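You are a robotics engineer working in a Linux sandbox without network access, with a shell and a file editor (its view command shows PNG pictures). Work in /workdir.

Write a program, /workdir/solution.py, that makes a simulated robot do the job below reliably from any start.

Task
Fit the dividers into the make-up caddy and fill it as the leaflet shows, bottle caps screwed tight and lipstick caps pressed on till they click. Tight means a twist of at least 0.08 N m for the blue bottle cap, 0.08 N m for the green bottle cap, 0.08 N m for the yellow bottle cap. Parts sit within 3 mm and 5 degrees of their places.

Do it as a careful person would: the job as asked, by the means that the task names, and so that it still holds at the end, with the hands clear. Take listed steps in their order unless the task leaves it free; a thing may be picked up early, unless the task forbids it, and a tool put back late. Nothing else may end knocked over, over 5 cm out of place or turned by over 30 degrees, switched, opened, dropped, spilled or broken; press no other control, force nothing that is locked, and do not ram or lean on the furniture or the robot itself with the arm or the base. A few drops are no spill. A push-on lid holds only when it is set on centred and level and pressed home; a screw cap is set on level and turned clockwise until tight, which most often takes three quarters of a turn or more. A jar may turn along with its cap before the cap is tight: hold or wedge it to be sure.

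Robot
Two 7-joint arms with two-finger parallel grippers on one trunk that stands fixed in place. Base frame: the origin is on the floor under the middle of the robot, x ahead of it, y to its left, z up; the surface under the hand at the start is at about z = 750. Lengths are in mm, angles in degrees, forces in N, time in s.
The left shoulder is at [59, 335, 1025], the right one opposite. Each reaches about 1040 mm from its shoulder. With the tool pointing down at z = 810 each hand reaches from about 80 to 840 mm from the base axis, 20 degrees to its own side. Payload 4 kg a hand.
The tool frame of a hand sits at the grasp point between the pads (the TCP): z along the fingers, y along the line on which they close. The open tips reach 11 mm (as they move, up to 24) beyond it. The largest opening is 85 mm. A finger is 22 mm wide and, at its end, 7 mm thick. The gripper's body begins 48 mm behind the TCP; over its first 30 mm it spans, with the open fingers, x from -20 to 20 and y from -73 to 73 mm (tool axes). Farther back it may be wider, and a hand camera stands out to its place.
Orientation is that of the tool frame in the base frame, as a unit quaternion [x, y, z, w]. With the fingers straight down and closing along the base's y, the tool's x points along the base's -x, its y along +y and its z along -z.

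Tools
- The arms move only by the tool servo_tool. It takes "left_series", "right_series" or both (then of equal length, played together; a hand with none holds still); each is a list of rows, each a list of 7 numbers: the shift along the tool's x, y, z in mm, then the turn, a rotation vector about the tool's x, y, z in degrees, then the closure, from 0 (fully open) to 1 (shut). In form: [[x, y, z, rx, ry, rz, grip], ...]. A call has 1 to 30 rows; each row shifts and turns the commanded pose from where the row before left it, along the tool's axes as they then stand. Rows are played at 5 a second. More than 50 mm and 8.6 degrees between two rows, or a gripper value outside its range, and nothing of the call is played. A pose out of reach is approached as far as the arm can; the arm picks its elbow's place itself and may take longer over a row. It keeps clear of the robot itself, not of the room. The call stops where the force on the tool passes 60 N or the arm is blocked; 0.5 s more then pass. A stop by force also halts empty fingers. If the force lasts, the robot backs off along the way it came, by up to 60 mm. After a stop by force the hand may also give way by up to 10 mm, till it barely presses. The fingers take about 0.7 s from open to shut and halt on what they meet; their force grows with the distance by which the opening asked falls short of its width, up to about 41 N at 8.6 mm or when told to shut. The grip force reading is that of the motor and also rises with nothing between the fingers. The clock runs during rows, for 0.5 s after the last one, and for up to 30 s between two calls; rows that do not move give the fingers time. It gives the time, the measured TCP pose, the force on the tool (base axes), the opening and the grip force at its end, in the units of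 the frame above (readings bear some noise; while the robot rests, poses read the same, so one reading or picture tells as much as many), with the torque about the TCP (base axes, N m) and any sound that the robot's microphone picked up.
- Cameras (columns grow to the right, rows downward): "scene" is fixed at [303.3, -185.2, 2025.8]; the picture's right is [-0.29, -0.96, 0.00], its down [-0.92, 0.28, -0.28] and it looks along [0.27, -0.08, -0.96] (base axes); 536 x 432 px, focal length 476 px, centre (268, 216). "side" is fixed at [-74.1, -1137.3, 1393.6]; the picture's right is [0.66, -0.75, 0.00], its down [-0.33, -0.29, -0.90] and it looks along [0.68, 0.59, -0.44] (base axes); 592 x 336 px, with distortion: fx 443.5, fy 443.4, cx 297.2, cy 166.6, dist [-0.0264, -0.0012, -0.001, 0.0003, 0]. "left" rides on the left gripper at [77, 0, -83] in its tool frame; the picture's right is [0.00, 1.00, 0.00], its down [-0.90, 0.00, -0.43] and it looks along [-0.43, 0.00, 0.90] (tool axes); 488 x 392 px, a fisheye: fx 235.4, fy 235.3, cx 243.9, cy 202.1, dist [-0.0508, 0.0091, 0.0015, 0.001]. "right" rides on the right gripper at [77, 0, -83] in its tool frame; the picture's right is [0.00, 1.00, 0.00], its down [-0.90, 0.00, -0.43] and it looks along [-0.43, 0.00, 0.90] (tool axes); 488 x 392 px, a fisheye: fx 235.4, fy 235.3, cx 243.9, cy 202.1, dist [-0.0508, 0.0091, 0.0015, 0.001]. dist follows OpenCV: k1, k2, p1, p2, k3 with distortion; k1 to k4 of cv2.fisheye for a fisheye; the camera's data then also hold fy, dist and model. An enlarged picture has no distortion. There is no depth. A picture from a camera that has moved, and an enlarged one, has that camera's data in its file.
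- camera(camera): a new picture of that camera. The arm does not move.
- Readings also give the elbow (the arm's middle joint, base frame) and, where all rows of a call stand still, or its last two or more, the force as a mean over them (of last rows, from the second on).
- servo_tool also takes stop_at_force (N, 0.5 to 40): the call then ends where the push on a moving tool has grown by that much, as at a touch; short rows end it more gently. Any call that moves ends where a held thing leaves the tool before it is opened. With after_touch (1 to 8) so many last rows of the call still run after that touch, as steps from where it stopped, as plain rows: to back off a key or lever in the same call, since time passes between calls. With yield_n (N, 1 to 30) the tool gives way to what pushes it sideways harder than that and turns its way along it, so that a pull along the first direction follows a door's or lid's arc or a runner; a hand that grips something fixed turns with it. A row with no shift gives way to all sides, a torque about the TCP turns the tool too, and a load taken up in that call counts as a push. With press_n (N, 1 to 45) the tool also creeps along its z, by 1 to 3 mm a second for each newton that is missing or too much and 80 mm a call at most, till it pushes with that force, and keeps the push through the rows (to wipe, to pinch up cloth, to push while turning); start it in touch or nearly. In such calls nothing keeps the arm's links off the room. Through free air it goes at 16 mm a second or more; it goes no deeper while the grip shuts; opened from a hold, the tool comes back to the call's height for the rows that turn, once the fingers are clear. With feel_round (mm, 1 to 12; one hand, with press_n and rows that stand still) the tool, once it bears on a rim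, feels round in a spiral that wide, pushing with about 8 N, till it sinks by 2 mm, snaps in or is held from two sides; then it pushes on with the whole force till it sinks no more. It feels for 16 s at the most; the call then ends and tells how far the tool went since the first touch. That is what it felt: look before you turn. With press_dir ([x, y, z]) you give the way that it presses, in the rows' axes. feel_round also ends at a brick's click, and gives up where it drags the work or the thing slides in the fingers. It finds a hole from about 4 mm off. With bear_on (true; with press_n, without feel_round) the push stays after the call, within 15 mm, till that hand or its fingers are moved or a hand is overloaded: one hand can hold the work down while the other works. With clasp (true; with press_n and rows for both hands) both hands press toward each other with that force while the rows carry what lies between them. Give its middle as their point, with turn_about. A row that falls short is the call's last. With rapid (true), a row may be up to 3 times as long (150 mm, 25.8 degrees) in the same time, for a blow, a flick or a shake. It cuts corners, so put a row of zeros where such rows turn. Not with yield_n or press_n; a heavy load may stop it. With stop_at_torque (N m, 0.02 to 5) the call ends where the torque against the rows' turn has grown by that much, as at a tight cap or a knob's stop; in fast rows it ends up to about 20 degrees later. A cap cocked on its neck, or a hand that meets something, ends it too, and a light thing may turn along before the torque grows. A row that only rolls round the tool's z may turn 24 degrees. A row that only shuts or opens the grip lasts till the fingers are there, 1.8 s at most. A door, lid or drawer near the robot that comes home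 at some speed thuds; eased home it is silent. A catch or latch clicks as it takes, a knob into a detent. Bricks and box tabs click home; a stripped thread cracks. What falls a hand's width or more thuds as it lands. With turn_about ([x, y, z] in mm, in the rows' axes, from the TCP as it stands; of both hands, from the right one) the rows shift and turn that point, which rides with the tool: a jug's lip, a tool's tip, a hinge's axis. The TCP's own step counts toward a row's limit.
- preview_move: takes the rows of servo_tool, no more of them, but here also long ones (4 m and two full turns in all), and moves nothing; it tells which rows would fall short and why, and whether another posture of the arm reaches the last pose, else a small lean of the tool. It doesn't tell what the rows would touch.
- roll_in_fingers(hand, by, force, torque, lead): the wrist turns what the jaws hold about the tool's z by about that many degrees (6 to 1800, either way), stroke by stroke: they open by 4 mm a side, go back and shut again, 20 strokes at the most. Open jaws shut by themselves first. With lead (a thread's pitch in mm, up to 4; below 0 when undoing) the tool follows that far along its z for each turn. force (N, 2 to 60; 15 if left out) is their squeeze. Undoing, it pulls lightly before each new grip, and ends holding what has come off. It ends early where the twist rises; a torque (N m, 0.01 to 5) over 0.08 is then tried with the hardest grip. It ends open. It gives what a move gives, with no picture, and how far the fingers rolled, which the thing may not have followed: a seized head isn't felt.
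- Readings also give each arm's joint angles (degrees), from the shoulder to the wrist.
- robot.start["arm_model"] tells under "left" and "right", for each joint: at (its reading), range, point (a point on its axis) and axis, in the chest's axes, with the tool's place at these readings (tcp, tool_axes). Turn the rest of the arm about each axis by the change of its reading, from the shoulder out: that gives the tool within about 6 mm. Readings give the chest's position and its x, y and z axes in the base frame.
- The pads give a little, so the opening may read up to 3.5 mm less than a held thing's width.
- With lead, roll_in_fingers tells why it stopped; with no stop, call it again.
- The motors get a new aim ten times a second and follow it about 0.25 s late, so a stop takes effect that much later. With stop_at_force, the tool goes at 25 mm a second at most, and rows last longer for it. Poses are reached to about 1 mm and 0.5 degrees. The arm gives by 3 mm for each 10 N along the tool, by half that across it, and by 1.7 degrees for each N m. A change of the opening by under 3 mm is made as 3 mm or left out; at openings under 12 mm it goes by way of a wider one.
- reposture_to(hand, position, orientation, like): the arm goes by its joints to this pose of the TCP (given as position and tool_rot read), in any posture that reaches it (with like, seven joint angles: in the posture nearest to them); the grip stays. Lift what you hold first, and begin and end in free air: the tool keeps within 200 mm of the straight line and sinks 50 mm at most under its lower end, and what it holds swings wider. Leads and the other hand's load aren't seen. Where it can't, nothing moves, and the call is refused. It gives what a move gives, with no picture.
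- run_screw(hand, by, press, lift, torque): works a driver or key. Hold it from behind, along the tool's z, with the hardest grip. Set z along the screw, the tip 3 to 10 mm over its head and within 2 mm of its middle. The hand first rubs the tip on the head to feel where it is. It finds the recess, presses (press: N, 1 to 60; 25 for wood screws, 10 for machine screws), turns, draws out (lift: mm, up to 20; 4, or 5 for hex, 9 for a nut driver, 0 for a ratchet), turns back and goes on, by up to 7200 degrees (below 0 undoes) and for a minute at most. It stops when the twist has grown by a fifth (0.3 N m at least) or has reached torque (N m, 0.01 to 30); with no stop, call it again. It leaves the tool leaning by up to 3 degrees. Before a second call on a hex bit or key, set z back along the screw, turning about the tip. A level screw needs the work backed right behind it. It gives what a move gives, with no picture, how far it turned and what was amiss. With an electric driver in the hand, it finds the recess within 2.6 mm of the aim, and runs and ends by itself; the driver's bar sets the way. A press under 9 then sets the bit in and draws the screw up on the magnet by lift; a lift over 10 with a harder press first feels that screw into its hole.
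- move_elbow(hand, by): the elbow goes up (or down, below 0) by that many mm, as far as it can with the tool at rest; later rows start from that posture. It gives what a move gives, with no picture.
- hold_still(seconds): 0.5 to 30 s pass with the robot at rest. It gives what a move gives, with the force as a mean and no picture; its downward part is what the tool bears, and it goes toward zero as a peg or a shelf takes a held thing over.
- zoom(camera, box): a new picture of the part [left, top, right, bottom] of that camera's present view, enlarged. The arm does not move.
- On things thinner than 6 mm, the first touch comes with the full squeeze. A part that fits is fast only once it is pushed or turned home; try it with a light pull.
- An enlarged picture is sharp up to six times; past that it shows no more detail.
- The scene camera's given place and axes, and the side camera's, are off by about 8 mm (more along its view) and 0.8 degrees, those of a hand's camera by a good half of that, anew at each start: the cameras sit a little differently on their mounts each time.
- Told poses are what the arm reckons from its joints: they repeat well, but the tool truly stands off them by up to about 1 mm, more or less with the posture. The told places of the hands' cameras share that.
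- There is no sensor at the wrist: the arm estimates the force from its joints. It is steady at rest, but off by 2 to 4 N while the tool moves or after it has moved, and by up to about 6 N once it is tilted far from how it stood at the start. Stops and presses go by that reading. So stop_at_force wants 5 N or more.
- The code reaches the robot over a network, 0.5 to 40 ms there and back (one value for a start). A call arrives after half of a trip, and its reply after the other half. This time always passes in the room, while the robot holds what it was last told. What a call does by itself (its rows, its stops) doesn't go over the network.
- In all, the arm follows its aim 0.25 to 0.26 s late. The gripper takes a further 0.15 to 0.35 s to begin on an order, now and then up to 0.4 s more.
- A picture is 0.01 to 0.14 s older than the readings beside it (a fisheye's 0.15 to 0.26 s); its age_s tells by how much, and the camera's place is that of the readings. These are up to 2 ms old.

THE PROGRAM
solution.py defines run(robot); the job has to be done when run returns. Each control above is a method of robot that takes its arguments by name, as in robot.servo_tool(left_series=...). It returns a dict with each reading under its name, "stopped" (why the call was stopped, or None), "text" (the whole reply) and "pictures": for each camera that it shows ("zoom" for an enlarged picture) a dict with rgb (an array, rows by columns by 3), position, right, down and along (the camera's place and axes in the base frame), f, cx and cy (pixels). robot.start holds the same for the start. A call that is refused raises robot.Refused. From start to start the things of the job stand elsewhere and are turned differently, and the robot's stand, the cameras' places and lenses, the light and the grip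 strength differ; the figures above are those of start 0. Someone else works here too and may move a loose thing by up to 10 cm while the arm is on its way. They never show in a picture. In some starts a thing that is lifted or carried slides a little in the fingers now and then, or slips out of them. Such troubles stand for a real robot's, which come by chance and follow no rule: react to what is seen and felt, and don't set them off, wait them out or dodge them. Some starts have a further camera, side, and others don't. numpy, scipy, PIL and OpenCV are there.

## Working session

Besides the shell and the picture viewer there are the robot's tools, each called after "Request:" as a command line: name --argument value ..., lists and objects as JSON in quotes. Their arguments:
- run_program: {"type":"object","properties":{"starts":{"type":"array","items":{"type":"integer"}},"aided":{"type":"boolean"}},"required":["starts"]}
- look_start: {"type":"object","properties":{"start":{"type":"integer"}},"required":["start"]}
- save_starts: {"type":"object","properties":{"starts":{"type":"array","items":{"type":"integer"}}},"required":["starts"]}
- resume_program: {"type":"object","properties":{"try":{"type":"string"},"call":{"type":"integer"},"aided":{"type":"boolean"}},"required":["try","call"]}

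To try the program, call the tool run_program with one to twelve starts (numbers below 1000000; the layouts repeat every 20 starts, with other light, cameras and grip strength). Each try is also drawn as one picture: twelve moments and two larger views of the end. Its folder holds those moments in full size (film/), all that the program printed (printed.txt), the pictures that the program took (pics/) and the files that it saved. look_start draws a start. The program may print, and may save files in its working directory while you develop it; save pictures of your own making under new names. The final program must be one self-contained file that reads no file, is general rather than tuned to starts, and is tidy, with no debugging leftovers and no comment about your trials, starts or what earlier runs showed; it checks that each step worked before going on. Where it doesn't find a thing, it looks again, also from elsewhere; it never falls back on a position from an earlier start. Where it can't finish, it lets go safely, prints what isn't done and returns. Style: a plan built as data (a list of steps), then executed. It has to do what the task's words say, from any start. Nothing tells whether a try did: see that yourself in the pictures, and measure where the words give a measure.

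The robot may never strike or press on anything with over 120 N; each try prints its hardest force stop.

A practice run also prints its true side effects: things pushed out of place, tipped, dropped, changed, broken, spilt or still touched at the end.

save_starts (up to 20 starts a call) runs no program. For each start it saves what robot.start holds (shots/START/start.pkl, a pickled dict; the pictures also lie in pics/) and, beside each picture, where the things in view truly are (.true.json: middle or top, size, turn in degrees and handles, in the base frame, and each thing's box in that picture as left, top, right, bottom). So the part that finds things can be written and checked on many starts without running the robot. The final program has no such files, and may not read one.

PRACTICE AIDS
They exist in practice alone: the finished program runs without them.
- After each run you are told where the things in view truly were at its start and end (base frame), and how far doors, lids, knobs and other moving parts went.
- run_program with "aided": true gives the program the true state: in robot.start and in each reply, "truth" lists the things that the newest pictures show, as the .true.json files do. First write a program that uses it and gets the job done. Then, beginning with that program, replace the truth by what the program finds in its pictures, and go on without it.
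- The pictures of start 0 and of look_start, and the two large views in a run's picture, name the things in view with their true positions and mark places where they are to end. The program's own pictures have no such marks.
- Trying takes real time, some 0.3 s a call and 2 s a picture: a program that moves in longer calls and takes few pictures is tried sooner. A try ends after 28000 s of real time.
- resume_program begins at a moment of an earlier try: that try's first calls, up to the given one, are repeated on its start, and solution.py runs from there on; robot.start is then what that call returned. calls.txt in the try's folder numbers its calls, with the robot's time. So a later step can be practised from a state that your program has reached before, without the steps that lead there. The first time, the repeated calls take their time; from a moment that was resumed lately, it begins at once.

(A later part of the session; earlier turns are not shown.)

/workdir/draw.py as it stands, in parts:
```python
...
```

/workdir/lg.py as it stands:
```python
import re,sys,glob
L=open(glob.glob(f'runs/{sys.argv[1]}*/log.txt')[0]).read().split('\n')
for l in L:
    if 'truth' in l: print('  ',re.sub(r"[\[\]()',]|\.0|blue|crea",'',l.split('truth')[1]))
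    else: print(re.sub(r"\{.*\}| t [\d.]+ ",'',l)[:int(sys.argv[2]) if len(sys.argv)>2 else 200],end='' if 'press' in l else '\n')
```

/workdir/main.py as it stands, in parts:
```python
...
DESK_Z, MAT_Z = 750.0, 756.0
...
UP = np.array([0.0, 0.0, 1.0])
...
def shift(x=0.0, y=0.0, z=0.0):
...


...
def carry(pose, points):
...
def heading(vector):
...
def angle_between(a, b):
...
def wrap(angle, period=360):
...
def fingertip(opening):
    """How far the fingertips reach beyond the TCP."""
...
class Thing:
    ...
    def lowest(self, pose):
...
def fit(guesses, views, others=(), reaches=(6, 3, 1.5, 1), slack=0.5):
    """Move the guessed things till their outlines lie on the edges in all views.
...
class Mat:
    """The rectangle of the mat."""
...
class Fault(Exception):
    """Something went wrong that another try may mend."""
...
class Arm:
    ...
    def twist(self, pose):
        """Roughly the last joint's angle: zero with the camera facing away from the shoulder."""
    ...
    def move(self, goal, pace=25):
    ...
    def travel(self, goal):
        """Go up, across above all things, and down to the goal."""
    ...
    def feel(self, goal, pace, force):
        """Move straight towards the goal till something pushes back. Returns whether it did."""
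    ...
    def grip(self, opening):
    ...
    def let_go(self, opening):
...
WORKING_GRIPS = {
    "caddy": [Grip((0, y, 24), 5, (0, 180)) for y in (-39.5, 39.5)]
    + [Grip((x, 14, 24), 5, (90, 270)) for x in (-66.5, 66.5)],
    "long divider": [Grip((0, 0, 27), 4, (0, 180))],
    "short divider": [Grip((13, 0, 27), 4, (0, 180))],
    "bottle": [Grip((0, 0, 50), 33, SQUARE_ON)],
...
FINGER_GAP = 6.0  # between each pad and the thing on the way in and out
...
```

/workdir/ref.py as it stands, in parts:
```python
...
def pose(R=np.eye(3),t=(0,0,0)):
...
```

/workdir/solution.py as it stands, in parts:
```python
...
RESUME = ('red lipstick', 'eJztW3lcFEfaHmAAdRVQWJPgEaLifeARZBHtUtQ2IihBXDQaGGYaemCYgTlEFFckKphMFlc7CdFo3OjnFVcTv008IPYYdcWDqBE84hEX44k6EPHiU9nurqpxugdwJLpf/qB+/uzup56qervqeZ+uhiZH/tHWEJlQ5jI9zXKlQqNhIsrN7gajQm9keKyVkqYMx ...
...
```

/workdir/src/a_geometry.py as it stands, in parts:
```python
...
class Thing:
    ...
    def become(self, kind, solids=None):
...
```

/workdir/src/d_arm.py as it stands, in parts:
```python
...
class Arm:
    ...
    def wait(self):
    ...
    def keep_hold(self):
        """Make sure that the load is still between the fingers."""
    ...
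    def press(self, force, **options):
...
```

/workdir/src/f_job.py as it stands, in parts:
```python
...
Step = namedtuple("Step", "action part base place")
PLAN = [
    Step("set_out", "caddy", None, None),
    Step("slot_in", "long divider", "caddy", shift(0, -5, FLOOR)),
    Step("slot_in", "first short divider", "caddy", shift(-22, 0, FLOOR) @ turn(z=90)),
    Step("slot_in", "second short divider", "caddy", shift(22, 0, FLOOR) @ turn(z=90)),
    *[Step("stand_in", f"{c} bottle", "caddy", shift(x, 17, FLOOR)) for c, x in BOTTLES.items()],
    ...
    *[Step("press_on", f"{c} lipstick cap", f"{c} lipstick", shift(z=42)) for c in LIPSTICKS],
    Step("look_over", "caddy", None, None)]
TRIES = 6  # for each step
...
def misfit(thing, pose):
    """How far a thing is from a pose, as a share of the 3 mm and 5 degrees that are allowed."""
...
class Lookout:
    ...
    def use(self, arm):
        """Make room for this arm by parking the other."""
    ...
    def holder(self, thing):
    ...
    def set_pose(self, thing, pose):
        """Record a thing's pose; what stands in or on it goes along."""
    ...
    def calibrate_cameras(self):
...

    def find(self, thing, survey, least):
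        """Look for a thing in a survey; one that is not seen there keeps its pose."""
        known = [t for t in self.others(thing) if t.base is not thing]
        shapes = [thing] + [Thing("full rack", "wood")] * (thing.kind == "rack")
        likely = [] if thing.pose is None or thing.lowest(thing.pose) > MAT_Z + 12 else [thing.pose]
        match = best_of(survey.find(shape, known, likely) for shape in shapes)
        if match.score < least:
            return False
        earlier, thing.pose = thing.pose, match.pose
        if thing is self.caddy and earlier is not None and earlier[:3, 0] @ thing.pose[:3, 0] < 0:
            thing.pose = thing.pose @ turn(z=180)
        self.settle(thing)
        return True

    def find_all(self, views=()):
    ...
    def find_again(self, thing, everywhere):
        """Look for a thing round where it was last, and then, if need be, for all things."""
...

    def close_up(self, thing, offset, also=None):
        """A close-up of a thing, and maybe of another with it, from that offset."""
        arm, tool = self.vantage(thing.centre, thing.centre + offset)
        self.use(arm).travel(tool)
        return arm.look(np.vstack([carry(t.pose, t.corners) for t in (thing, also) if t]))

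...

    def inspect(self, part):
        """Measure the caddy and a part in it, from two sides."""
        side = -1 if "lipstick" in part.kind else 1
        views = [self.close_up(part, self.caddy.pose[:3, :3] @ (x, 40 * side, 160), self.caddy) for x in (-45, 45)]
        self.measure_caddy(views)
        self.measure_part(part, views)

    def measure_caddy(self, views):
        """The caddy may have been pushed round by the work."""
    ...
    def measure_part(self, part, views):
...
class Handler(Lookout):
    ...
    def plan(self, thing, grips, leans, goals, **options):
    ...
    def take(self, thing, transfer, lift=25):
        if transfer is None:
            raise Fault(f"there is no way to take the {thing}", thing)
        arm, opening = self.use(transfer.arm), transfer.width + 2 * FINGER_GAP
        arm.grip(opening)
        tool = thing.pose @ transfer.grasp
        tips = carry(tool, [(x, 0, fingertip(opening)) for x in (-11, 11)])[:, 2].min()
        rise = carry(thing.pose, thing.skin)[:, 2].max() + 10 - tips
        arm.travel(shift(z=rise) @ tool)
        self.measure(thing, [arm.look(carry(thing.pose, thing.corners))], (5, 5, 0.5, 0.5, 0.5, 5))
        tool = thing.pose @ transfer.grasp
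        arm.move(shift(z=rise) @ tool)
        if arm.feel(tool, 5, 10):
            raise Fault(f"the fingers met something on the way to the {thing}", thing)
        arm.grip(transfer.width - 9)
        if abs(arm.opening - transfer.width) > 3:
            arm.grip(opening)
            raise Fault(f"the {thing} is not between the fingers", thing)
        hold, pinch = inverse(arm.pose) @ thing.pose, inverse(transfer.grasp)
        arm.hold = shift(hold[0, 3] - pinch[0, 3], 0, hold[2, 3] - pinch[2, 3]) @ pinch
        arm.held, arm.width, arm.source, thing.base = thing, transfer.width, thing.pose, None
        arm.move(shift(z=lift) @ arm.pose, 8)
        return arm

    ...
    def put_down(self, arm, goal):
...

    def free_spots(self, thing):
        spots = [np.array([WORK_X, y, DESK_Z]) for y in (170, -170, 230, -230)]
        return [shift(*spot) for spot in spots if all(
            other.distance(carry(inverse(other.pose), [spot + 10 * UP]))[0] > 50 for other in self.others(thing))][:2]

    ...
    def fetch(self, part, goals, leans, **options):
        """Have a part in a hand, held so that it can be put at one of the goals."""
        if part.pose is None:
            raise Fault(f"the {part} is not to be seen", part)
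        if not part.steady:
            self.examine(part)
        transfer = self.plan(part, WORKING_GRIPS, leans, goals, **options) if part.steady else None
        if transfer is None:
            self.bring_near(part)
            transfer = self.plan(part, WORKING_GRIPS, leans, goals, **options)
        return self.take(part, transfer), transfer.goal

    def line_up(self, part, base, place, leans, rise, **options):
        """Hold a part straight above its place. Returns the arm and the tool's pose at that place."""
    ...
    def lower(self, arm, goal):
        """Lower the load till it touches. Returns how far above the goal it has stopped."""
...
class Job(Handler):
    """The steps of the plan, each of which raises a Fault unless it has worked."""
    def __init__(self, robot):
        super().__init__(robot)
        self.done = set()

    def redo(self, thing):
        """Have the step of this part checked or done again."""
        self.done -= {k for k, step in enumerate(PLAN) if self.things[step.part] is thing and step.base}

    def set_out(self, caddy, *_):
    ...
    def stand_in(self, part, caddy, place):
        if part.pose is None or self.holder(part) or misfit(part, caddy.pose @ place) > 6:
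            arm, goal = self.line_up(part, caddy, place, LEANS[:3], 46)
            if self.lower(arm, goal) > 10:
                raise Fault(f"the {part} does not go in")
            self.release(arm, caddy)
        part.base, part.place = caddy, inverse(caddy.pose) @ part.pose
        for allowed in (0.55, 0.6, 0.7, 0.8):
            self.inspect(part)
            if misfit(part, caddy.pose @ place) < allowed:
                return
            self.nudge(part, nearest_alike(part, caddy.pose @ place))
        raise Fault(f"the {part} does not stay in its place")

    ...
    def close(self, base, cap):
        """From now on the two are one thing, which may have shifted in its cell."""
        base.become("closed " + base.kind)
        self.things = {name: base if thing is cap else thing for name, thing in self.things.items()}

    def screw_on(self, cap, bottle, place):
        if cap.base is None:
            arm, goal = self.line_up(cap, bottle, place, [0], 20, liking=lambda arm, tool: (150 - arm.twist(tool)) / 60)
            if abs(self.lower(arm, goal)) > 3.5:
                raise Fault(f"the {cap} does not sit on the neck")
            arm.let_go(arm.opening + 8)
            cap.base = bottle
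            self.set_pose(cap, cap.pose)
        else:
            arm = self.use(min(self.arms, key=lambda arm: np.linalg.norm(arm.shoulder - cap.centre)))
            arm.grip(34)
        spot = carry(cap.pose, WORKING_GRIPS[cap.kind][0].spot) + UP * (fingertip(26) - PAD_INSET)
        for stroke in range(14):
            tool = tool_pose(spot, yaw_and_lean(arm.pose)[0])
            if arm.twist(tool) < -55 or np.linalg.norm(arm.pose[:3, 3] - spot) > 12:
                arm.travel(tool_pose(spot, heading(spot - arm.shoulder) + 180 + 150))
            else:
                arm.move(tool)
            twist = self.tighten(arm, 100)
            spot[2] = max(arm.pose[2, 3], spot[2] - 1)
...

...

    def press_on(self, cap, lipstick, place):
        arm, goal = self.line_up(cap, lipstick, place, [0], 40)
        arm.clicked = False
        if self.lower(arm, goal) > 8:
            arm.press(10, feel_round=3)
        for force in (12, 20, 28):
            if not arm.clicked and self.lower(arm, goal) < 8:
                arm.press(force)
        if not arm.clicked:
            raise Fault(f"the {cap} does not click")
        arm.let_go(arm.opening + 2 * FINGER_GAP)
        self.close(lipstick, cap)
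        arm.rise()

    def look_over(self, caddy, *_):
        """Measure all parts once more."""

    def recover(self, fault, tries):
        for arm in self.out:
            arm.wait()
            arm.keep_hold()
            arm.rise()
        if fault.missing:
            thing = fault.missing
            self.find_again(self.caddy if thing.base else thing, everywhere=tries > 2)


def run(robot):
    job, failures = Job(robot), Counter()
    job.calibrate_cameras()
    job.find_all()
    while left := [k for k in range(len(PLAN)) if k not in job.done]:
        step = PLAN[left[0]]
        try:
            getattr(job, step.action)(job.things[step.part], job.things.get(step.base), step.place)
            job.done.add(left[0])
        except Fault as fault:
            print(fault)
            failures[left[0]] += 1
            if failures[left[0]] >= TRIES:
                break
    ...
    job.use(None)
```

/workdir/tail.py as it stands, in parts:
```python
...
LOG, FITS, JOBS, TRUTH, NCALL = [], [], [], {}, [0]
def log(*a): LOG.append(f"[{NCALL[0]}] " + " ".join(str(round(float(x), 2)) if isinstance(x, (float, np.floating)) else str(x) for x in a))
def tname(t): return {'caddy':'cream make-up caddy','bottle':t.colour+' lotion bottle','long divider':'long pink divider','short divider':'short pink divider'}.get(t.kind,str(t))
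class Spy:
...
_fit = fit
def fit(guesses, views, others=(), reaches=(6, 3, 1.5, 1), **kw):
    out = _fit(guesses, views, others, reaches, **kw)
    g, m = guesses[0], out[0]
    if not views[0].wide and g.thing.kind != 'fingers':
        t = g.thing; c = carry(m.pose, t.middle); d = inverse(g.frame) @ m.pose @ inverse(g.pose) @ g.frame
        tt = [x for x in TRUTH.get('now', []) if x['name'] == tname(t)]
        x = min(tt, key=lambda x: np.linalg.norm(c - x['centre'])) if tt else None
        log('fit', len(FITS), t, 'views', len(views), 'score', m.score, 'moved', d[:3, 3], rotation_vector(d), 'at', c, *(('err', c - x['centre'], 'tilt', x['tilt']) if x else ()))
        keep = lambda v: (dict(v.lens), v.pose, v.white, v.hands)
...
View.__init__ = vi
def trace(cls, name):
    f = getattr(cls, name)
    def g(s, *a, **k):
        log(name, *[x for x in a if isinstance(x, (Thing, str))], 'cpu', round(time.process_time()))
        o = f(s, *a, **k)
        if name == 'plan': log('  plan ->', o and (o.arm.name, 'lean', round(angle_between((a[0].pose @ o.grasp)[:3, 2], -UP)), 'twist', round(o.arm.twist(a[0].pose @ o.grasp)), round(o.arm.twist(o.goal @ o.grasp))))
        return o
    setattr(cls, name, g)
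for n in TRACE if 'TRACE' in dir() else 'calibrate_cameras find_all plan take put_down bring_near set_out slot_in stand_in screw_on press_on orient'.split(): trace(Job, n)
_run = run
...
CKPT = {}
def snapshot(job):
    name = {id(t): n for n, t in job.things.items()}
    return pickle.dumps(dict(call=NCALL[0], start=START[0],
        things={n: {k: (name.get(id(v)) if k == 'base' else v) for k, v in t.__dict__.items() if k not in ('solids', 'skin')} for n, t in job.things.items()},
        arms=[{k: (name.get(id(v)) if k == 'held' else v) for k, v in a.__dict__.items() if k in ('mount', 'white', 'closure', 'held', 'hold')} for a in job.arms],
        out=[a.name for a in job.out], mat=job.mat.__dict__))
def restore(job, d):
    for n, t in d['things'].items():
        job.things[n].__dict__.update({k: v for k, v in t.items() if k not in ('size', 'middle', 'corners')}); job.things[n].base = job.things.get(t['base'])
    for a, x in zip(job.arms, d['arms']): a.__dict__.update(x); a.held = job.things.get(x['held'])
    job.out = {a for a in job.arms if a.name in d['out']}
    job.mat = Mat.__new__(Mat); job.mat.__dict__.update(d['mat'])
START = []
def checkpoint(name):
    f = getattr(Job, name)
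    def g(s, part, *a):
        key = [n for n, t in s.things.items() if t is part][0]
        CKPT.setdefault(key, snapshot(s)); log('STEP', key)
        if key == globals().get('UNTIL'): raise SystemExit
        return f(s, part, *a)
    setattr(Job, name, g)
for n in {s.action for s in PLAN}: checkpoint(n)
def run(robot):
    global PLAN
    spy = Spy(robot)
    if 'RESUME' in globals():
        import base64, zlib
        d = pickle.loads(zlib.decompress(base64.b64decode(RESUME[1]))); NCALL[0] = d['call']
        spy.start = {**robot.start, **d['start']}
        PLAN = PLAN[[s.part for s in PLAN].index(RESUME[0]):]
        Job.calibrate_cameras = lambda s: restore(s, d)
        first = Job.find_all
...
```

```bash
cd /workdir && python3 - <<'E'
p='src/f_job.py';s=open(p).read()
def rep(a,b):
    global s
    assert s.count(a)==1,(s.count(a),a)
    s=s.replace(a,b)
rep('Step("look_over", "caddy", None, None)]','Step("look_over", "all parts", "caddy", None)]')
rep('''    def find(self, thing, survey, least):''','''    def find(self, thing, survey, least):''')
rep('''        likely = [] if thing.pose is None or thing.lowest(thing.pose) > MAT_Z + 12 else [thing.pose]
''','''        likely = [] if thing.pose is None else [shift(z=min(MAT_Z + 2 - thing.lowest(thing.pose), 0)) @ thing.pose]
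''')
rep('''    def inspect(self, part):
        """Measure the caddy and a part in it, from two sides."""
        side = -1 if "lipstick" in part.kind else 1
        views = [self.close_up(part, self.caddy.pose[:3, :3] @ (x, 40 * side, 160), self.caddy) for x in (-45, 45)]
        self.measure_caddy(views)
        self.measure_part(part, views)
''','''    def inspect(self, *parts):
        """Measure the caddy and a part or a row of parts in it, from two sides."""
        middle = parts[len(parts) // 2]
        side = -1 if "lipstick" in middle.kind else 1
        views = [self.close_up(middle, self.caddy.pose[:3, :3] @ (x, 40 * side, 160), self.caddy, *parts)
                 for x in (-45, 45)]
        self.measure_caddy(views)
        for part in parts:
            self.measure_part(part, views)
''')
rep('''    def close_up(self, thing, offset, also=None):
        """A close-up of a thing, and maybe of another with it, from that offset."""''','''    def close_up(self, thing, offset, *also):
        """A close-up of a thing, and maybe of others with it, from that offset."""''')
rep("for t in (thing, also) if t]","for t in (thing, *also)]")
rep('''        arm, opening = self.use(transfer.arm), transfer.width + 2 * FINGER_GAP
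        arm.grip(opening)
        tool = thing.pose @ transfer.grasp
        tips = carry(tool, [(x, 0, fingertip(opening)) for x in (-11, 11)])[:, 2].min()
        rise = carry(thing.pose, thing.skin)[:, 2].max() + 10 - tips
        arm.travel(shift(z=rise) @ tool)
''','''        self.empty_hands()
        arm, opening = self.use(transfer.arm), transfer.width + 2 * FINGER_GAP
        arm.grip(opening)
        tool = thing.pose @ transfer.grasp
        tips = carry(tool, [(x, 0, fingertip(opening)) for x in (-11, 11)])[:, 2].min()
        between_pads = UP - tool[:3, 1] * tool[2, 1]
        back = shift(*between_pads / between_pads[2] * (carry(thing.pose, thing.skin)[:, 2].max() + 10 - tips))
        arm.travel(back @ tool)
''')
rep("        arm.move(shift(z=rise) @ tool)\n        if arm.feel(tool, 5, 10):","        arm.move(back @ tool)\n        if arm.feel(tool, 5, 10):")
rep('''    def free_spots(self''','''    def empty_hands(self):
        """Put whatever is held back where it was taken from."""
        for arm in self.arms:
            if arm.held:
                self.put_down(self.use(arm), arm.source)

    def free_spots(self''')
rep("        transfer = self.plan(part, WORKING_GRIPS, leans, goals, **options) if part.steady else None\n","        transfer = self.plan(part, WORKING_GRIPS, leans, goals, **options)\n")
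rep('''        self.done = set()

    def redo(self, thing):
        """Have the step of this part checked or done again."""
        self.done -= {k for k, step in enumerate(PLAN) if self.things[step.part] is thing and step.base}
''','''        self.done = set()  # the parts whose steps are done

    def name(self, thing):
        return next(name for name, other in self.things.items() if other is thing)
''')
rep("if part.pose is None or self.holder(part) or misfit(part, caddy.pose @ place) > 6:","if part.pose is None or self.holder(part) or part.tilt > 6 or misfit(part, caddy.pose @ place) > 6:")
rep('''        """From now on the two are one thing, which may have shifted in its cell."""
        base.become("closed " + base.kind)
        self.things = {name: base if thing is cap else thing for name, thing in self.things.items()}
''','''        """From now on the two are one thing, which has to be set right in its cell again."""
        self.done = (self.done | {self.name(cap)}) - {self.name(base)}
        del self.things[self.name(cap)]
        base.become("closed " + base.kind)

    def set_on(self, cap, base, place, rise, **options):
        """Have a cap in the hand and resting on its base. Returns the arm and the tool's pose at the place."""
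        if cap.base:
            arm = self.take(cap, self.plan(cap, WORKING_GRIPS, [0], [cap.pose], **options), 0)
            return arm, shift(z=(base.pose @ place)[2, 3] - cap.pose[2, 3]) @ arm.pose
        arm, goal = self.line_up(cap, base, place, [0], rise, **options)
        arm.clicked = False
        if self.lower(arm, goal) > 5:
            arm.press(10, feel_round=3)
        if arm.pose[2, 3] - goal[2, 3] > 5:
            raise Fault(f"the {cap} does not go on")
        return arm, goal
''')
i=s.index("        if cap.base is None:\n");j=s.index("        spot = carry(cap.pose")
s=s[:i]+'''        arm, _ = self.set_on(cap, bottle, place, 20, liking=lambda arm, tool: (150 - arm.twist(tool)) / 60)
        arm.let_go(arm.opening + 8)
        cap.base = bottle
        self.set_pose(cap, cap.pose)
'''+s[j:]
i=s.index("    def press_on(");
s=s[:i]+'''    def press_on(self, cap, lipstick, place):
        arm, _ = self.set_on(cap, lipstick, place, 40)
        for force in (12, 20, 28):
            if not arm.clicked:
                arm.press(force)
        if not arm.clicked:
            raise Fault(f"the {cap} does not click")
        arm.let_go(arm.opening + 2 * FINGER_GAP)
        self.close(lipstick, cap)
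        arm.rise()

    def look_over(self, _, caddy, *__):
        """Make sure that the later work has left all bottles and lipsticks in their places."""
        steps = [step for step in PLAN if step.action == "stand_in"]
        for row in (steps[:3], steps[3:]):
            self.inspect(*(self.things[step.part] for step in row))
        astray = {step.part for step in steps if misfit(self.things[step.part], caddy.pose @ step.place) > 0.8}
        if astray:
            self.done -= astray
            raise Fault("out of place: " + ", ".join(astray))

    def perform(self, step):
        getattr(self, step.action)(self.things.get(step.part), self.things.get(step.base), step.place)
        self.done.add(step.part)

    def recover(self, step, fault, failures):
        """Get the hands clear, and find what has gone missing."""
        for arm in self.out:
            arm.wait()
            arm.keep_hold()
            arm.rise()
        thing = fault.missing
        if thing is None:
            return
        if thing is not self.caddy:
            self.done.discard(self.name(thing))
        if thing.base and self.name(thing) != step.part:
            thing = self.caddy
        thing.base = None
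        self.find_again(thing, everywhere=failures > 2)


def run(robot):
    job, failures = Job(robot), Counter()
    job.calibrate_cameras()
    job.find_all()
    while left := [step for step in PLAN if step.part not in job.done]:
        step = left[0]
        try:
            job.perform(step)
        except Fault as fault:
            print(fault)
            failures[step.part] += 1
            if failures[step.part] >= TRIES:
                break
            job.recover(step, fault, failures[step.part])
    job.use(None)
'''
open(p,'w').write(s)

p='tail.py';s=open(p).read()
rep('''def fit(guesses, views, others=(), reaches=(6, 3, 1.5, 1), **kw):
    out = _fit(guesses, views, others, reaches, **kw)
    g, m = guesses[0], out[0]
''','''def fit(g, views, others=(), reaches=(6, 3, 1.5, 1), **kw):
    out = m = _fit(g, views, others, reaches, **kw)
''')
rep("'bottle':t.colour+' lotion bottle',","'bottle':t.colour+' lotion bottle','closed bottle':t.colour+' lotion bottle','closed lipstick':t.colour+' lipstick',")
rep("        t = g.thing; c = carry(m.pose, t.middle);","        t = g.thing; c = carry(m.pose, {'closed bottle': (0, 0, 36.5), 'closed lipstick': (0, 0, 35.5)}.get(t.kind, t.middle));")
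rep("*(('err', c - x['centre'], 'tilt', x['tilt']) if x else ())","*(('err', c - x['centre'], 'yaw', wrap(heading(m.pose[:, 0]) - x['yaw'], 90) if 'cap' not in t.kind and 'lip' not in t.kind else '', 'tilt', angle_between(m.pose[:3, 2], UP), x['tilt']) if x else ())")
rep("'calibrate_cameras find_all plan take put_down bring_near set_out slot_in stand_in screw_on press_on orient'","'calibrate_cameras find_all find_again plan take put_down bring_near orient examine nudge inspect tighten'")
rep("def trace(cls, name):\n    f = getattr(cls, name)\n","def trace(cls, name):\n    f = getattr(cls, name)\n    if name == 'tighten':\n        def h(*a): o = f(*a); log('twist', o); return o\n        return setattr(cls, name, staticmethod(h))\n")
i=s.index("def snapshot(job)");j=s.index("def run(robot):")
s=s[:i]+'''def snapshot(job):
    name = {id(t): n for n, t in job.things.items()}
    return pickle.dumps(dict(call=NCALL[0], start=START[0], done=job.done,
        things={n: {k: (name.get(id(v)) if k == 'base' else v) for k, v in t.__dict__.items() if k not in ('solids', 'skin')} for n, t in job.things.items()},
        arms=[{k: (name.get(id(v)) if k == 'held' else v) for k, v in a.__dict__.items() if k in ('mount', 'white', 'closure', 'held', 'hold', 'width', 'source', 'aim')} for a in job.arms],
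        out=[a.name for a in job.out], mat=job.mat.__dict__))
def restore(job, d):
    job.things = {n: job.things[n] for n in d['things']}
    for n, t in d['things'].items():
        job.things[n].__dict__.update(t); job.things[n].become(t['kind']); job.things[n].base = job.things.get(t['base'])
    for a, x in zip(job.arms, d['arms']): a.__dict__.update(x); a.held = job.things.get(x['held'])
    job.out = {a for a in job.arms if a.name in d['out']}
    job.done = d['done'] if 'done' in d else {s.part for s in PLAN[:[s.part for s in PLAN].index(RESUME[0])]}
    job.mat = Mat.__new__(Mat); job.mat.__dict__.update(d['mat'])
START = []
_perform, _recover = Job.perform, Job.recover
def perform(s, step):
    key = step.part
    while key in CKPT: key += '+'
    CKPT[key] = snapshot(s); log('STEP', key)
    if step.part == globals().get('UNTIL'): raise SystemExit
    try: _perform(s, step)
    except Fault as f: log('FAULT', f); raise
Job.perform = perform
'''+s[j:]
rep("        PLAN = PLAN[[s.part for s in PLAN].index(RESUME[0]):]\n","")
rep("if 'RESUME' in globals():\n","if 'RESUME' in globals():\n        pass\n")
s=s.replace("        pass\n        import base64","        import base64")
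open(p,'w').write(s)
E
sed -i 's/m,=fit(\[Guess(t,\*f\[.guess.\])\],/m=fit(Guess(t,*f["guess"]),/' refit.py
python3 mkr.py 016 'blue bottle cap' && python3 -c "import solution" && python3 -m pyflakes main.py 2>/dev/null
```

```text
016_start0 call 213
```

Request:
resume_program --try "016_start0" --call 213 --aided true

```text
start 0: the program ran to its end; ended at 1176 s after 663 calls; force stops 0; side effects: none; picture: runs/022_start0/film.png
truly, at the start (base frame, mm): cream make-up caddy middle [613.0, -8.0, 775.0], turned 97.0 degrees; long pink divider middle [756.0, 247.0, 780.0], turned -93.0 degrees; short pink divider middle [754.0, 199.0, 780.0], turned -93.0 degrees; short pink divider middle [752.0, 151.0, 780.0], turned -93.0 degrees; red lipstick middle [545.0, 282.0, 791.0], turned -18.0 degrees; orange lipstick middle [620.0, 112.0, 791.0], turned -112.0 degrees; purple lipstick middle [780.0, -51.0, 791.0], turned -65.0 degrees; blue lotion bottle middle [786.0, -302.0, 792.0], turned 108.0 degrees; green lotion bottle middle [547.0, -312.0, 792.0], turned -108.0 degrees; yellow lotion bottle middle [694.0, -87.0, 792.0], turned -90.0 degrees; red lipstick cap middle [693.0, -371.0, 773.0], turned 135.0 degrees; orange lipstick cap middle [647.0, -211.0, 773.0], turned -115.0 degrees; purple lipstick cap middle [559.0, -380.0, 773.0], turned 82.0 degrees; blue bottle cap middle [709.0, -155.0, 766.0], turned -21.0 degrees; green bottle cap middle [584.0, 189.0, 766.0], turned -168.0 degrees; yellow bottle cap middle [753.0, -211.0, 766.0], turned 115.0 degrees
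truly, at the end (base frame, mm): cream make-up caddy middle [365.0, 0.0, 769.0], turned 89.0 degrees; long pink divider middle [371.0, 0.0, 776.0], turned 179.0 degrees; short pink divider middle [365.0, 22.0, 776.0], turned 89.0 degrees; short pink divider middle [365.0, -23.0, 776.0], turned 89.0 degrees; red lipstick middle [545.0, 282.0, 791.0], turned -18.0 degrees; orange lipstick middle [620.0, 112.0, 791.0], turned -112.0 degrees; purple lipstick middle [780.0, -51.0, 791.0], turned -65.0 degrees; blue lotion bottle middle [346.0, -44.0, 794.0], turned 179.0 degrees; green lotion bottle middle [346.0, 0.0, 794.0], turned 1.0 degrees; yellow lotion bottle middle [348.0, 44.0, 794.0], turned 0.0 degrees; red lipstick cap middle [693.0, -371.0, 773.0], turned 135.0 degrees; orange lipstick cap middle [647.0, -211.0, 773.0], turned -115.0 degrees; purple lipstick cap middle [559.0, -380.0, 773.0], turned 82.0 degrees; blue bottle cap middle [346.0, -44.0, 830.0], turned -138.0 degrees; green bottle cap middle [346.0, 0.0, 830.0], turned 8.0 degrees; yellow bottle cap middle [753.0, -211.0, 766.0], turned 115.0 degrees
the green closed bottle does not stay in its place
the green closed bottle does not stay in its place
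the green closed bottle does not stay in its place
the green closed bottle does not stay in its place
the green closed bottle does not stay in its place
the green closed bottle does not stay in its place
```

```bash
cd /workdir && grep 'STEP\|FAULT\|twist\|Error\|nudge\|heard' runs/022*/log.txt | grep -v 'plan ->' | cut -c1-150 | sed 's/\[[0-9]*\] twist /~/' | tr '\n' ' '
```

```text
[213] STEP blue bottle cap ~0.02 ~-0.02 ~-0.04 ~-0.01 ~0.07 ~0.05 ~0.01 ~0.13 ~0.17 ~0.13 ~0.08 ~0.04 ~0.08 ~0.23 [318] STEP blue bottle [324] nudge blue closed bottle cpu 2 [342] STEP green bottle cap ~-0.04 ~-0.08 ~-0.12 ~-0.05 ~-0.06 ~-0.01 ~0.09 ~0.27 [409] STEP green bottle [415] nudge green closed bottle cpu 5 [436] nudge green closed bottle cpu 5 [454] nudge green closed bottle cpu 6 [474] nudge green closed bottle cpu 7 [488] FAULT the green closed bottle does not stay in its place [490] STEP green bottle+ [496] nudge green closed bottle cpu 8 [517] nudge green closed bottle cpu 8 [535] nudge green closed bottle cpu 9 [555] nudge green closed bottle cpu 10 [569] FAULT the green closed bottle does not stay in its place [571] STEP green bottle++ [577] nudge green closed bottle cpu 11 [597] nudge green closed bottle cpu 12 [616] nudge green closed bottle cpu 12 [635] nudge green closed bottle cpu 14 [647] FAULT the green closed bottle does not stay in its place [649] STEP green bottle+++ [655] nudge green closed bottle cpu 14 [674] nudge green closed bottle cpu 15 [692] nudge green closed bottle cpu 16 [710] nudge green closed bottle cpu 17 [722] FAULT the green closed bottle does not stay in its place [724] STEP green bottle++++ [730] nudge green closed bottle cpu 18 [748] nudge green closed bottle cpu 19 [768] nudge green closed bottle cpu 20 [788] nudge green closed bottle cpu 21 [800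] FAULT the green closed bottle does not stay in its place [802] STEP green bottle+++++ [808] nudge green closed bottle cpu 21 [826] nudge green closed bottle cpu 22 [845] nudge green closed bottle cpu 23 [863] nudge green closed bottle cpu 24 [875] FAULT the green closed bottle does not stay in its place 
```

```bash
cd /workdir && python3 lg.py 022 | awk -F'[][]' '$2>=262 && $2<=318' | grep -v 'w 3[34]' | sed 's/twist/TW/' | cut -c1-150 | head -50; python3 lg.py 022 | awk -F'[][]' '$2>=408 && $2<=456' | cut -c1-210
```

```text
[262] TW 0.07
[266]    r 1 [348.3 -42.7 852.4] F [-1.2 -0.1 -0.3] Mz 0.13 w 25.7 40.3 j7 112.1 
[268] TW 0.05
[271]    r 1 [346.9 -42.2 851.5] F [-1.1 -0.8 -0.1] Mz 0.05 w 25.7 40.7 j7 31.8 
[273] TW 0.01
[276]    r 1 [347.4 -42.9 850.4] F [-2.1 -1.   1.3] Mz 0.2 w 25.7 40.9 j7 -48.8 
[279] TW 0.13
[283]    r 1 [347.8 -42.6 849.5] F [-0.6 -3.   0.3] Mz 0.21 w 25.7 40.6 j7 114.8 
[286] TW 0.17
[289]    r 1 [347.9 -42.5 847.8] F [-0.8 -1.   0. ] Mz 0.13 w 25.7 41.0 j7 103.8 
[292] TW 0.13
[295]    r 1 [347.4 -42.2 848.3] F [-0.6  0.1 -0.1] Mz 0.08 w 25.7 40.7 j7 98.0 
[298] TW 0.08
[301]    r 1 [347.4 -43.  847.6] F [-2.3 -0.5  1.2] Mz 0.13 w 26.1 40.6 j7 90.9 
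[304] TW 0.04
[307]    r 1 [347.8 -42.9 846.3] F [-0.4  1.2  1.1] Mz 0.03 w 25.1 41.2 j7 80.5 
[310] TW 0.08
[313]    r 1 [347.3 -42.9 845.3] F [-1.5  1.4  1. ] Mz 0.01 w 25.7 40.8 j7 71.8 
[316] TW 0.23
[318] STEP blue bottle
[318] inspect blue closed bottle cpu 2
[408]    l 1 [350.5   1.3 852.2] F [ 2.3 -1.   0.7] Mz -0.08 w 34.0 0.0 j7 62.0 
[409]    l 3 [349.8   1.6 873.3] F [ 1.  -1.   0.9] Mz 0.03 w 34.0 0.0 j7 63.5 
[409] STEP green bottle
[409] inspect green closed bottle cpu 4
[410]    l 2 [367.1   6.6 877.1] F [ 1.4 -0.8  1.2] Mz 0.04 w 34.0 0.1 j7 64.5 
[413]    l 3 [350.4  80.8 876.5] F [-0.5 -0.2  0.7] Mz -0.01 w 34.0 0.0 j7 83.4 
[415] fit 17 cream caddy views 2 score 0.87 moved [-1.1  1.7  1. ] [-0.  -0.1  0. ] at [362.9   0.2 772.6] err [-3.1  0.2  3.6] yaw -0.01 tilt 0.4 0
[415] fit 18 green closed bottle views 2 score 0.83 moved [-1.7 -4.  -0.4] [-0.4  1.9 -9.4] at [346.4  -1.1 796.9] err [-2.6 -1.1  2.9] yaw 5.67 tilt 1.64 0
[415] fit 19 green closed bottle views 2 score 0.89 moved [-0.5 -3.6 -0.7] [0.  0.6 4.4] at [347.6  -0.7 796.7] err [-1.4 -0.7  2.7] yaw -0.56 tilt 0.24 0
[415] nudge green closed bottle cpu 5
[415] plan green closed bottle cpu 5
[415]   plan -> ('right', 'lean', 0, 'twist', 10, 25)
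[415] take green closed bottle cpu 5
[416]    l 14 [370.4 340.7 930. ] F [ 1.2 -1.9  2.1] Mz 0.03 w 34.0 0.0 j7 42.6 
[417]    r 1 [ 369.6 -340.1  929.6] F [-1.9 -0.3  1.8] Mz 0.17 w 37.6 0.1 j7 47.1 
[418]    r 10 [347.7  -0.3 874.5] F [-1.8 -0.5 -0.5] Mz 0.1 w 37.6 0.1 j7 -5.4 
[420] fit 20 green closed bottle views 1 score 0.91 moved [ 2.7  2.1 -0.2] [-0.2 -0.1 -0.1] at [350.3   1.4 796.4] err [1.3 1.4 2.4] yaw -0.63 tilt 0.38 0
[421]    r 2 [350.8   1.1 875.2] F [-1.2 -1.3 -0.9] Mz 0.0 w 37.6 0.1 j7 -5.1 
[422]    r 5 [350.1   2.  852.4] F [-1.8 -0.1  1.2] Mz 0.27 w 37.6 0.0 j7 -6.8 
[423]    r 1 [350.1   2.  852.7] F [-1.7 -0.1  1.3] Mz 0.28 w 26.1 32.4 j7 -6.8 
[424]    r 2 [350.2   2.1 854.4] F [-1.9 -0.5  0.3] Mz 0.2 w 26.1 32.8 j7 -6.7 
[425]    r 3 [345.9   1.2 858.5] F [-0.9  0.4  1.1] Mz 0.06 w 26.1 32.4 j7 5.4 
[426]    r 2 [345.3   0.5 858.6] F [ 2.8  0.9 -0.4] Mz 0.07 w 26.1 32.6 j7 6.0 
[427]    r 2 [345.7   0.6 858.4] F [0.4 0.2 1.3] Mz 0.11 w 26.1 32.2 j7 6.0 
[428]    r 5 [345.2   0.7 852.4] F [2.1 0.1 5.7] Mz 0.22 w 26.1 32.8 j7 5.2 
[429]    r 1 [345.    0.7 852.5] F [-0.3 -0.3  1.7] Mz 0.25 w 38.3 0.0 j7 5.1 
[430]    r 3 [344.4   1.  872. ] F [-0.9 -0.3  0.5] Mz 0.03 w 38.3 0.0 j7 6.2 
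[430] inspect green closed bottle cpu 5
[431]    r 6 [294.7 -96.1 874.9] F [-1.4 -0.3  1.5] Mz 0.04 w 38.3 0.1 j7 32.8 
[434]    r 6 [319.  -30.4 877.1] F [-1.8  1.3  0. ] Mz 0.06 w 38.3 0.1 j7 28.0 
[436] fit 21 cream caddy views 2 score 0.87 moved [0.6 0.1 0.3] [-0.  -0.1  0.4] at [363.5   0.3 773. ] err [-1.5  0.3  4. ] yaw 0.4 tilt 0.46 0
[436] fit 22 green closed bottle views 2 score 0.91 moved [-1.2 -1.1 -0.3] [ 0.1  0.5 -0.1] at [345.1  -0.9 796.1] err [0.1 0.1 2.1] yaw -0.49 tilt 0.19 0
[436] fit 23 green closed bottle views 2 score 0.92 moved [-1.2 -1.1 -0.3] [ 0.1  0.6 19.9] at [345.1  -0.8 796.1] err [0.1 0.2 2.1] yaw -0.55 tilt 0.15 0
[436] nudge green closed bottle cpu 5
[436] plan green closed bottle cpu 5
[436]   plan -> ('right', 'lean', 0, 'twist', 10, 10)
[436] take green closed bottle cpu 6
[437]    r 1 [319.1 -30.4 876.9] F [-1.7  1.2  0. ] Mz 0.08 w 38.3 0.1 j7 28.0 
[438]    r 6 [345.    0.4 874.7] F [-0.7  0.1  0.8] Mz 0.18 w 38.3 0.1 j7 -4.9 
[440] fit 24 green closed bottle views 1 score 0.81 moved [ 0.9  1.4 -0.2] [-0.1  0.1 -1.1] at [346.    0.5 796. ] err [1.  1.5 2. ] yaw -1.64 tilt 0.11 0
[441]    r 2 [345.5   0.3 874.8] F [-1.8  1.2  0.1] Mz 0.12 w 38.3 0.1 j7 -5.4 
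[442]    r 5 [346.2   0.5 851.3] F [-0.7  0.9  1.5] Mz 0.09 w 38.3 0.1 j7 -6.8 
[443]    r 1 [346.2   0.3 852.2] F [-0.6  0.3  0.6] Mz 0.05 w 25.7 40.2 j7 -6.8 
[444]    r 2 [346.1   0.4 853.1] F [-0.8  0.1  0.2] Mz 0.05 w 25.7 40.4 j7 -6.7 
[445]    r 2 [346.    0.4 859.1] F [ 0.1  2.7 -0.3] Mz 0.08 w 25.7 40.5 j7 -5.8 
[446]    r 6 [345.7   0.5 852.4] F [-1.7  1.1  4. ] Mz 0.16 w 25.7 40.2 j7 -6.0 
[447]    r 1 [345.5   0.2 851.4] F [-2.2 -0.6  1.3] Mz 0.19 w 37.6 0.1 j7 -6.1 
[448]    r 3 [345.4  -0.2 873.6] F [-2.3  0.8  0.3] Mz 0.09 w 37.6 0.1 j7 -4.9 
[448] inspect green closed bottle cpu 6
[449]    r 6 [296.1 -95.3 874.6] F [-1.1  0.1  1.8] Mz 0.14 w 37.6 0.0 j7 32.0 
[452]    r 6 [317.7 -29.8 877.4] F [-1.5  0.6  1. ] Mz 0.1 w 37.6 0.0 j7 28.7 
[454] fit 25 cream caddy views 2 score 0.87 moved [0.2 0.3 0.1] [-0. -0.  0.] at [363.7   0.6 773.1] err [-1.3  0.6  4.1] yaw 0.45 tilt 0.47 0
[454] fit 26 green closed bottle views 2 score 0.91 moved [-0.9 -1.6 -0.2] [-0.   0.5  1.2] at [345.6  -0.4 796. ] err [ 0.6 -0.4  2. ] yaw -0.23 tilt 0.13 0
[454] fit 27 green closed bottle views 2 score 0.9 moved [-0.9 -1.6 -0.3] [-0.1  0.4 21. ] at [345.6  -0.4 796. ] err [ 0.6 -0.4  2. ] yaw -0.45 tilt 0.1 0
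[454] nudge green closed bottle cpu 6
[454] plan green closed bottle cpu 6
[454]   plan -> ('left', 'lean', 0, 'twist', -70, -71)
[454] take green closed bottle cpu 6
[455]    r 9 [ 370.2 -340.   931.4] F [-1.9  0.6  1.1] Mz 0.02 w 37.6 0.2 j7 46.5 
[456]    l 1 [370.4 340.4 930. ] F [ 2.  -0.5  1.1] Mz 0.0 w 38.0 0.2 j7 42.6 
```

```bash
cd /workdir && sed -i "s/,end='' if 'press' in l else '.n')/)/" lg.py && python3 lg.py 022 | awk -F'[][]' '($2>=276 && $2<=317) || ($2>=398 && $2<=408)' | sed 's/the torque grew.*/torque/' | cut -c1-130; python3 show.py 022 17.0 17.1 21.0 21.1
```

```text
[276]    r 1 [347.4 -42.9 850.4] F [-2.1 -1.   1.3] Mz 0.2 w 25.7 40.9 j7 -48.8 
[277]    r 15 [348.4 -43.  848.7] F [-1.9 -1.   1.5] Mz 0.12 w 25.7 41.0 j7 -83.3 stopped in row 8 (right hand): torque
[278]    r 4 [348.1 -41.7 848.4] F [-3.7 -1.  10.1] Mz 0.21 w 25.7 40.9 j7 -87.2 
[279]    r 1 [348.1 -41.9 848.6] F [-3.   0.   0.4] Mz 0.08 w 33.7 0.1 j7 -87.3 
[279] twist 0.13
[280]    r 1 [348.  -42.3 849.7] F [-0.8 -0.5 -0.1] Mz 0.11 w 33.7 0.1 j7 -87.4 
[281]    r 30 [348.  -42.7 873.4] F [-0.5  0.6  0.8] Mz 0.12 w 33.7 0.2 j7 91.0 
[282]    r 8 [347.7 -42.5 849.3] F [-1.  -2.5 -0.1] Mz 0.18 w 33.7 0.1 j7 114.8 
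[283]    r 1 [347.8 -42.6 849.5] F [-0.6 -3.   0.3] Mz 0.21 w 25.7 40.6 j7 114.8 
[284]    r 15 [348.4 -42.4 848.9] F [-1.2 -0.6  0.4] Mz 0.14 w 25.7 40.7 j7 107.6 stopped in row 3 (right hand): torque
[285]    r 4 [348.9 -42.5 848.6] F [-2.4 -4.3 11.3] Mz 0.23 w 25.7 40.5 j7 103.8 
[286]    r 1 [348.8 -42.6 848.7] F [-1.4 -0.1  0.3] Mz 0.06 w 34.0 0.1 j7 103.8 
[286] twist 0.17
[287]    r 1 [348.6 -42.6 850.1] F [-1.8  0.2  0.1] Mz 0.03 w 34.0 0.0 j7 103.5 
[288]    r 2 [348.1 -42.4 849. ] F [-1.6 -1.4  0.4] Mz 0.05 w 34.0 0.0 j7 103.9 
[289]    r 1 [347.9 -42.5 847.8] F [-0.8 -1.   0. ] Mz 0.13 w 25.7 41.0 j7 103.8 
[290]    r 15 [348.2 -42.3 847.1] F [-1.2 -1.3 -1.5] Mz 0.11 w 25.1 40.7 j7 102.0 stopped in row 2 (right hand): torque
[291]    r 4 [348.5 -42.2 846.8] F [-2.7 -3.4 12. ] Mz 0.21 w 25.7 41.2 j7 98.1 
[292]    r 1 [348.6 -42.6 847. ] F [-0.7 -1.4  1. ] Mz 0.08 w 33.7 0.0 j7 98.1 
[292] twist 0.13
[293]    r 1 [348.5 -42.5 848. ] F [-0.4 -0.1  0.3] Mz 0.06 w 33.7 0.1 j7 97.8 
[294]    r 2 [347.6 -42.2 848.1] F [-0.8 -0.5  0. ] Mz 0.09 w 33.7 0.1 j7 97.6 
[295]    r 1 [347.4 -42.2 848.3] F [-0.6  0.1 -0.1] Mz 0.08 w 25.7 40.7 j7 98.0 
[296]    r 15 [347.6 -42.3 847.6] F [-0.6 -0.9  0.5] Mz 0.14 w 26.1 41.0 j7 95.2 stopped in row 2 (right hand): torque
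[297]    r 4 [347.3 -41.8 847.3] F [-3.7 -1.7 10.8] Mz 0.23 w 26.1 41.4 j7 91.2 
[298]    r 1 [347.5 -42.1 847.4] F [-1.5  0.3  1. ] Mz 0.15 w 34.0 0.1 j7 91.2 
[298] twist 0.08
[299]    r 1 [347.6 -42.  848.5] F [-1.8  0.   0.2] Mz 0.1 w 34.0 0.0 j7 90.9 
[300]    r 2 [347.5 -43.  847.6] F [-2.5 -0.6  0.7] Mz 0.13 w 34.0 0.0 j7 90.9 
[301]    r 1 [347.4 -43.  847.6] F [-2.3 -0.5  1.2] Mz 0.13 w 26.1 40.6 j7 90.9 
[302]    r 15 [348.2 -42.5 846.4] F [-0.7 -0.8  0.5] Mz 0.08 w 25.7 41.6 j7 84.1 stopped in row 3 (right hand): torque
[303]    r 4 [348.  -41.9 846. ] F [-3.4 -0.2 10.5] Mz 0.11 w 25.1 40.8 j7 80.5 
[304]    r 1 [347.8 -42.  846.1] F [-2.8 -0.1  2. ] Mz 0.07 w 33.3 0.0 j7 80.5 
[304] twist 0.04
[305]    r 1 [347.7 -42.1 848.3] F [-2.1  0.1  2.1] Mz 0.03 w 33.3 0.1 j7 80.6 
[306]    r 2 [347.7 -42.8 846.2] F [-1.2  0.7  1.7] Mz 0.07 w 33.3 0.1 j7 80.5 
[307]    r 1 [347.8 -42.9 846.3] F [-0.4  1.2  1.1] Mz 0.03 w 25.1 41.2 j7 80.5 
[308]    r 15 [348.  -42.4 845.4] F [-1.5  0.3  0.6] Mz 0.04 w 25.7 41.0 j7 76.0 stopped in row 3 (right hand): torque
[309]    r 4 [348.2 -41.9 845.1] F [-3.3 -0.8 11. ] Mz 0.18 w 25.7 40.6 j7 72.0 
[310]    r 1 [348.5 -42.2 845.2] F [-1.5  0.  -0.1] Mz 0.1 w 34.0 0.1 j7 71.9 
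[310] twist 0.08
[311]    r 1 [348.2 -42.4 846.4] F [-1.8  0.8  0.4] Mz 0.03 w 34.0 0.0 j7 72.0 
[312]    r 2 [348.1 -43.3 845.4] F [-1.3  1.1  0.7] Mz 0.04 w 34.0 0.0 j7 72.0 
[313]    r 1 [347.3 -42.9 845.3] F [-1.5  1.4  1. ] Mz 0.01 w 25.7 40.8 j7 71.8 
[314]    r 15 [347.4 -42.7 845.1] F [-1.8  0.2  0. ] Mz 0.05 w 25.7 40.4 j7 70.1 stopped in row 2 (right hand): torque
[315]    r 4 [347.7 -41.8 844.9] F [-2.3 -0.1 12.9] Mz 0.32 w 25.7 41.1 j7 66.4 
[316]    r 1 [347.7 -41.8 845. ] F [-1.2  0.6  1.4] Mz 0.09 w 34.0 0.0 j7 66.5 
[316] twist 0.23
[317]    r 1 [347.5 -42.9 846.1] F [-0.9 -0.5  0.2] Mz 0.13 w 34.0 0.1 j7 65.8 
[398]    l 2 [350.3   2.2 853.1] F [ 1.6 -1.7  1.1] Mz -0.1 w 34.3 0.1 j7 -54.0 
[399]    l 1 [350.3   2.2 853.1] F [ 1.8 -1.6  0.4] Mz -0.11 w 25.7 40.5 j7 -54.0 
[400]    l 15 [350.3   0.4 852.1] F [-1.  -0.2 13.1] Mz 0.02 w 25.7 40.7 j7 26.6 
[401]    l 1 [350.2   0.3 852.3] F [ 0.7 -0.6  1.2] Mz -0.07 w 34.3 0.1 j7 26.6 
[401] twist 0.09
[402]    l 1 [349.7   1.8 852.2] F [ 1.  -0.5  0.6] Mz -0.02 w 34.3 0.0 j7 26.6 
[403]    l 2 [350.    2.4 852.4] F [1.3 0.1 0.7] Mz 0.09 w 34.3 0.0 j7 26.8 
[404]    l 1 [350.    2.4 852.4] F [1.4 0.2 0.9] Mz 0.09 w 25.7 40.9 j7 26.8 
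[405]    l 15 [350.3   1.1 851.1] F [ 1.6 -0.5  0.1] Mz -0.17 w 26.1 40.6 j7 58.3 stopped in row 7 (left hand): torque
[406]    l 4 [350.8   0.9 850.8] F [ 0.5  1.8 10.9] Mz 0.29 w 26.1 40.7 j7 61.9 
[407]    l 1 [350.6   1.  850.9] F [ 2.6 -0.9  0.7] Mz 0.02 w 34.0 0.0 j7 61.9 
[407] twist 0.27
[408]    l 1 [350.5   1.3 852.2] F [ 2.3 -1.   0.7] Mz -0.08 w 34.0 0.0 j7 62.0 
```

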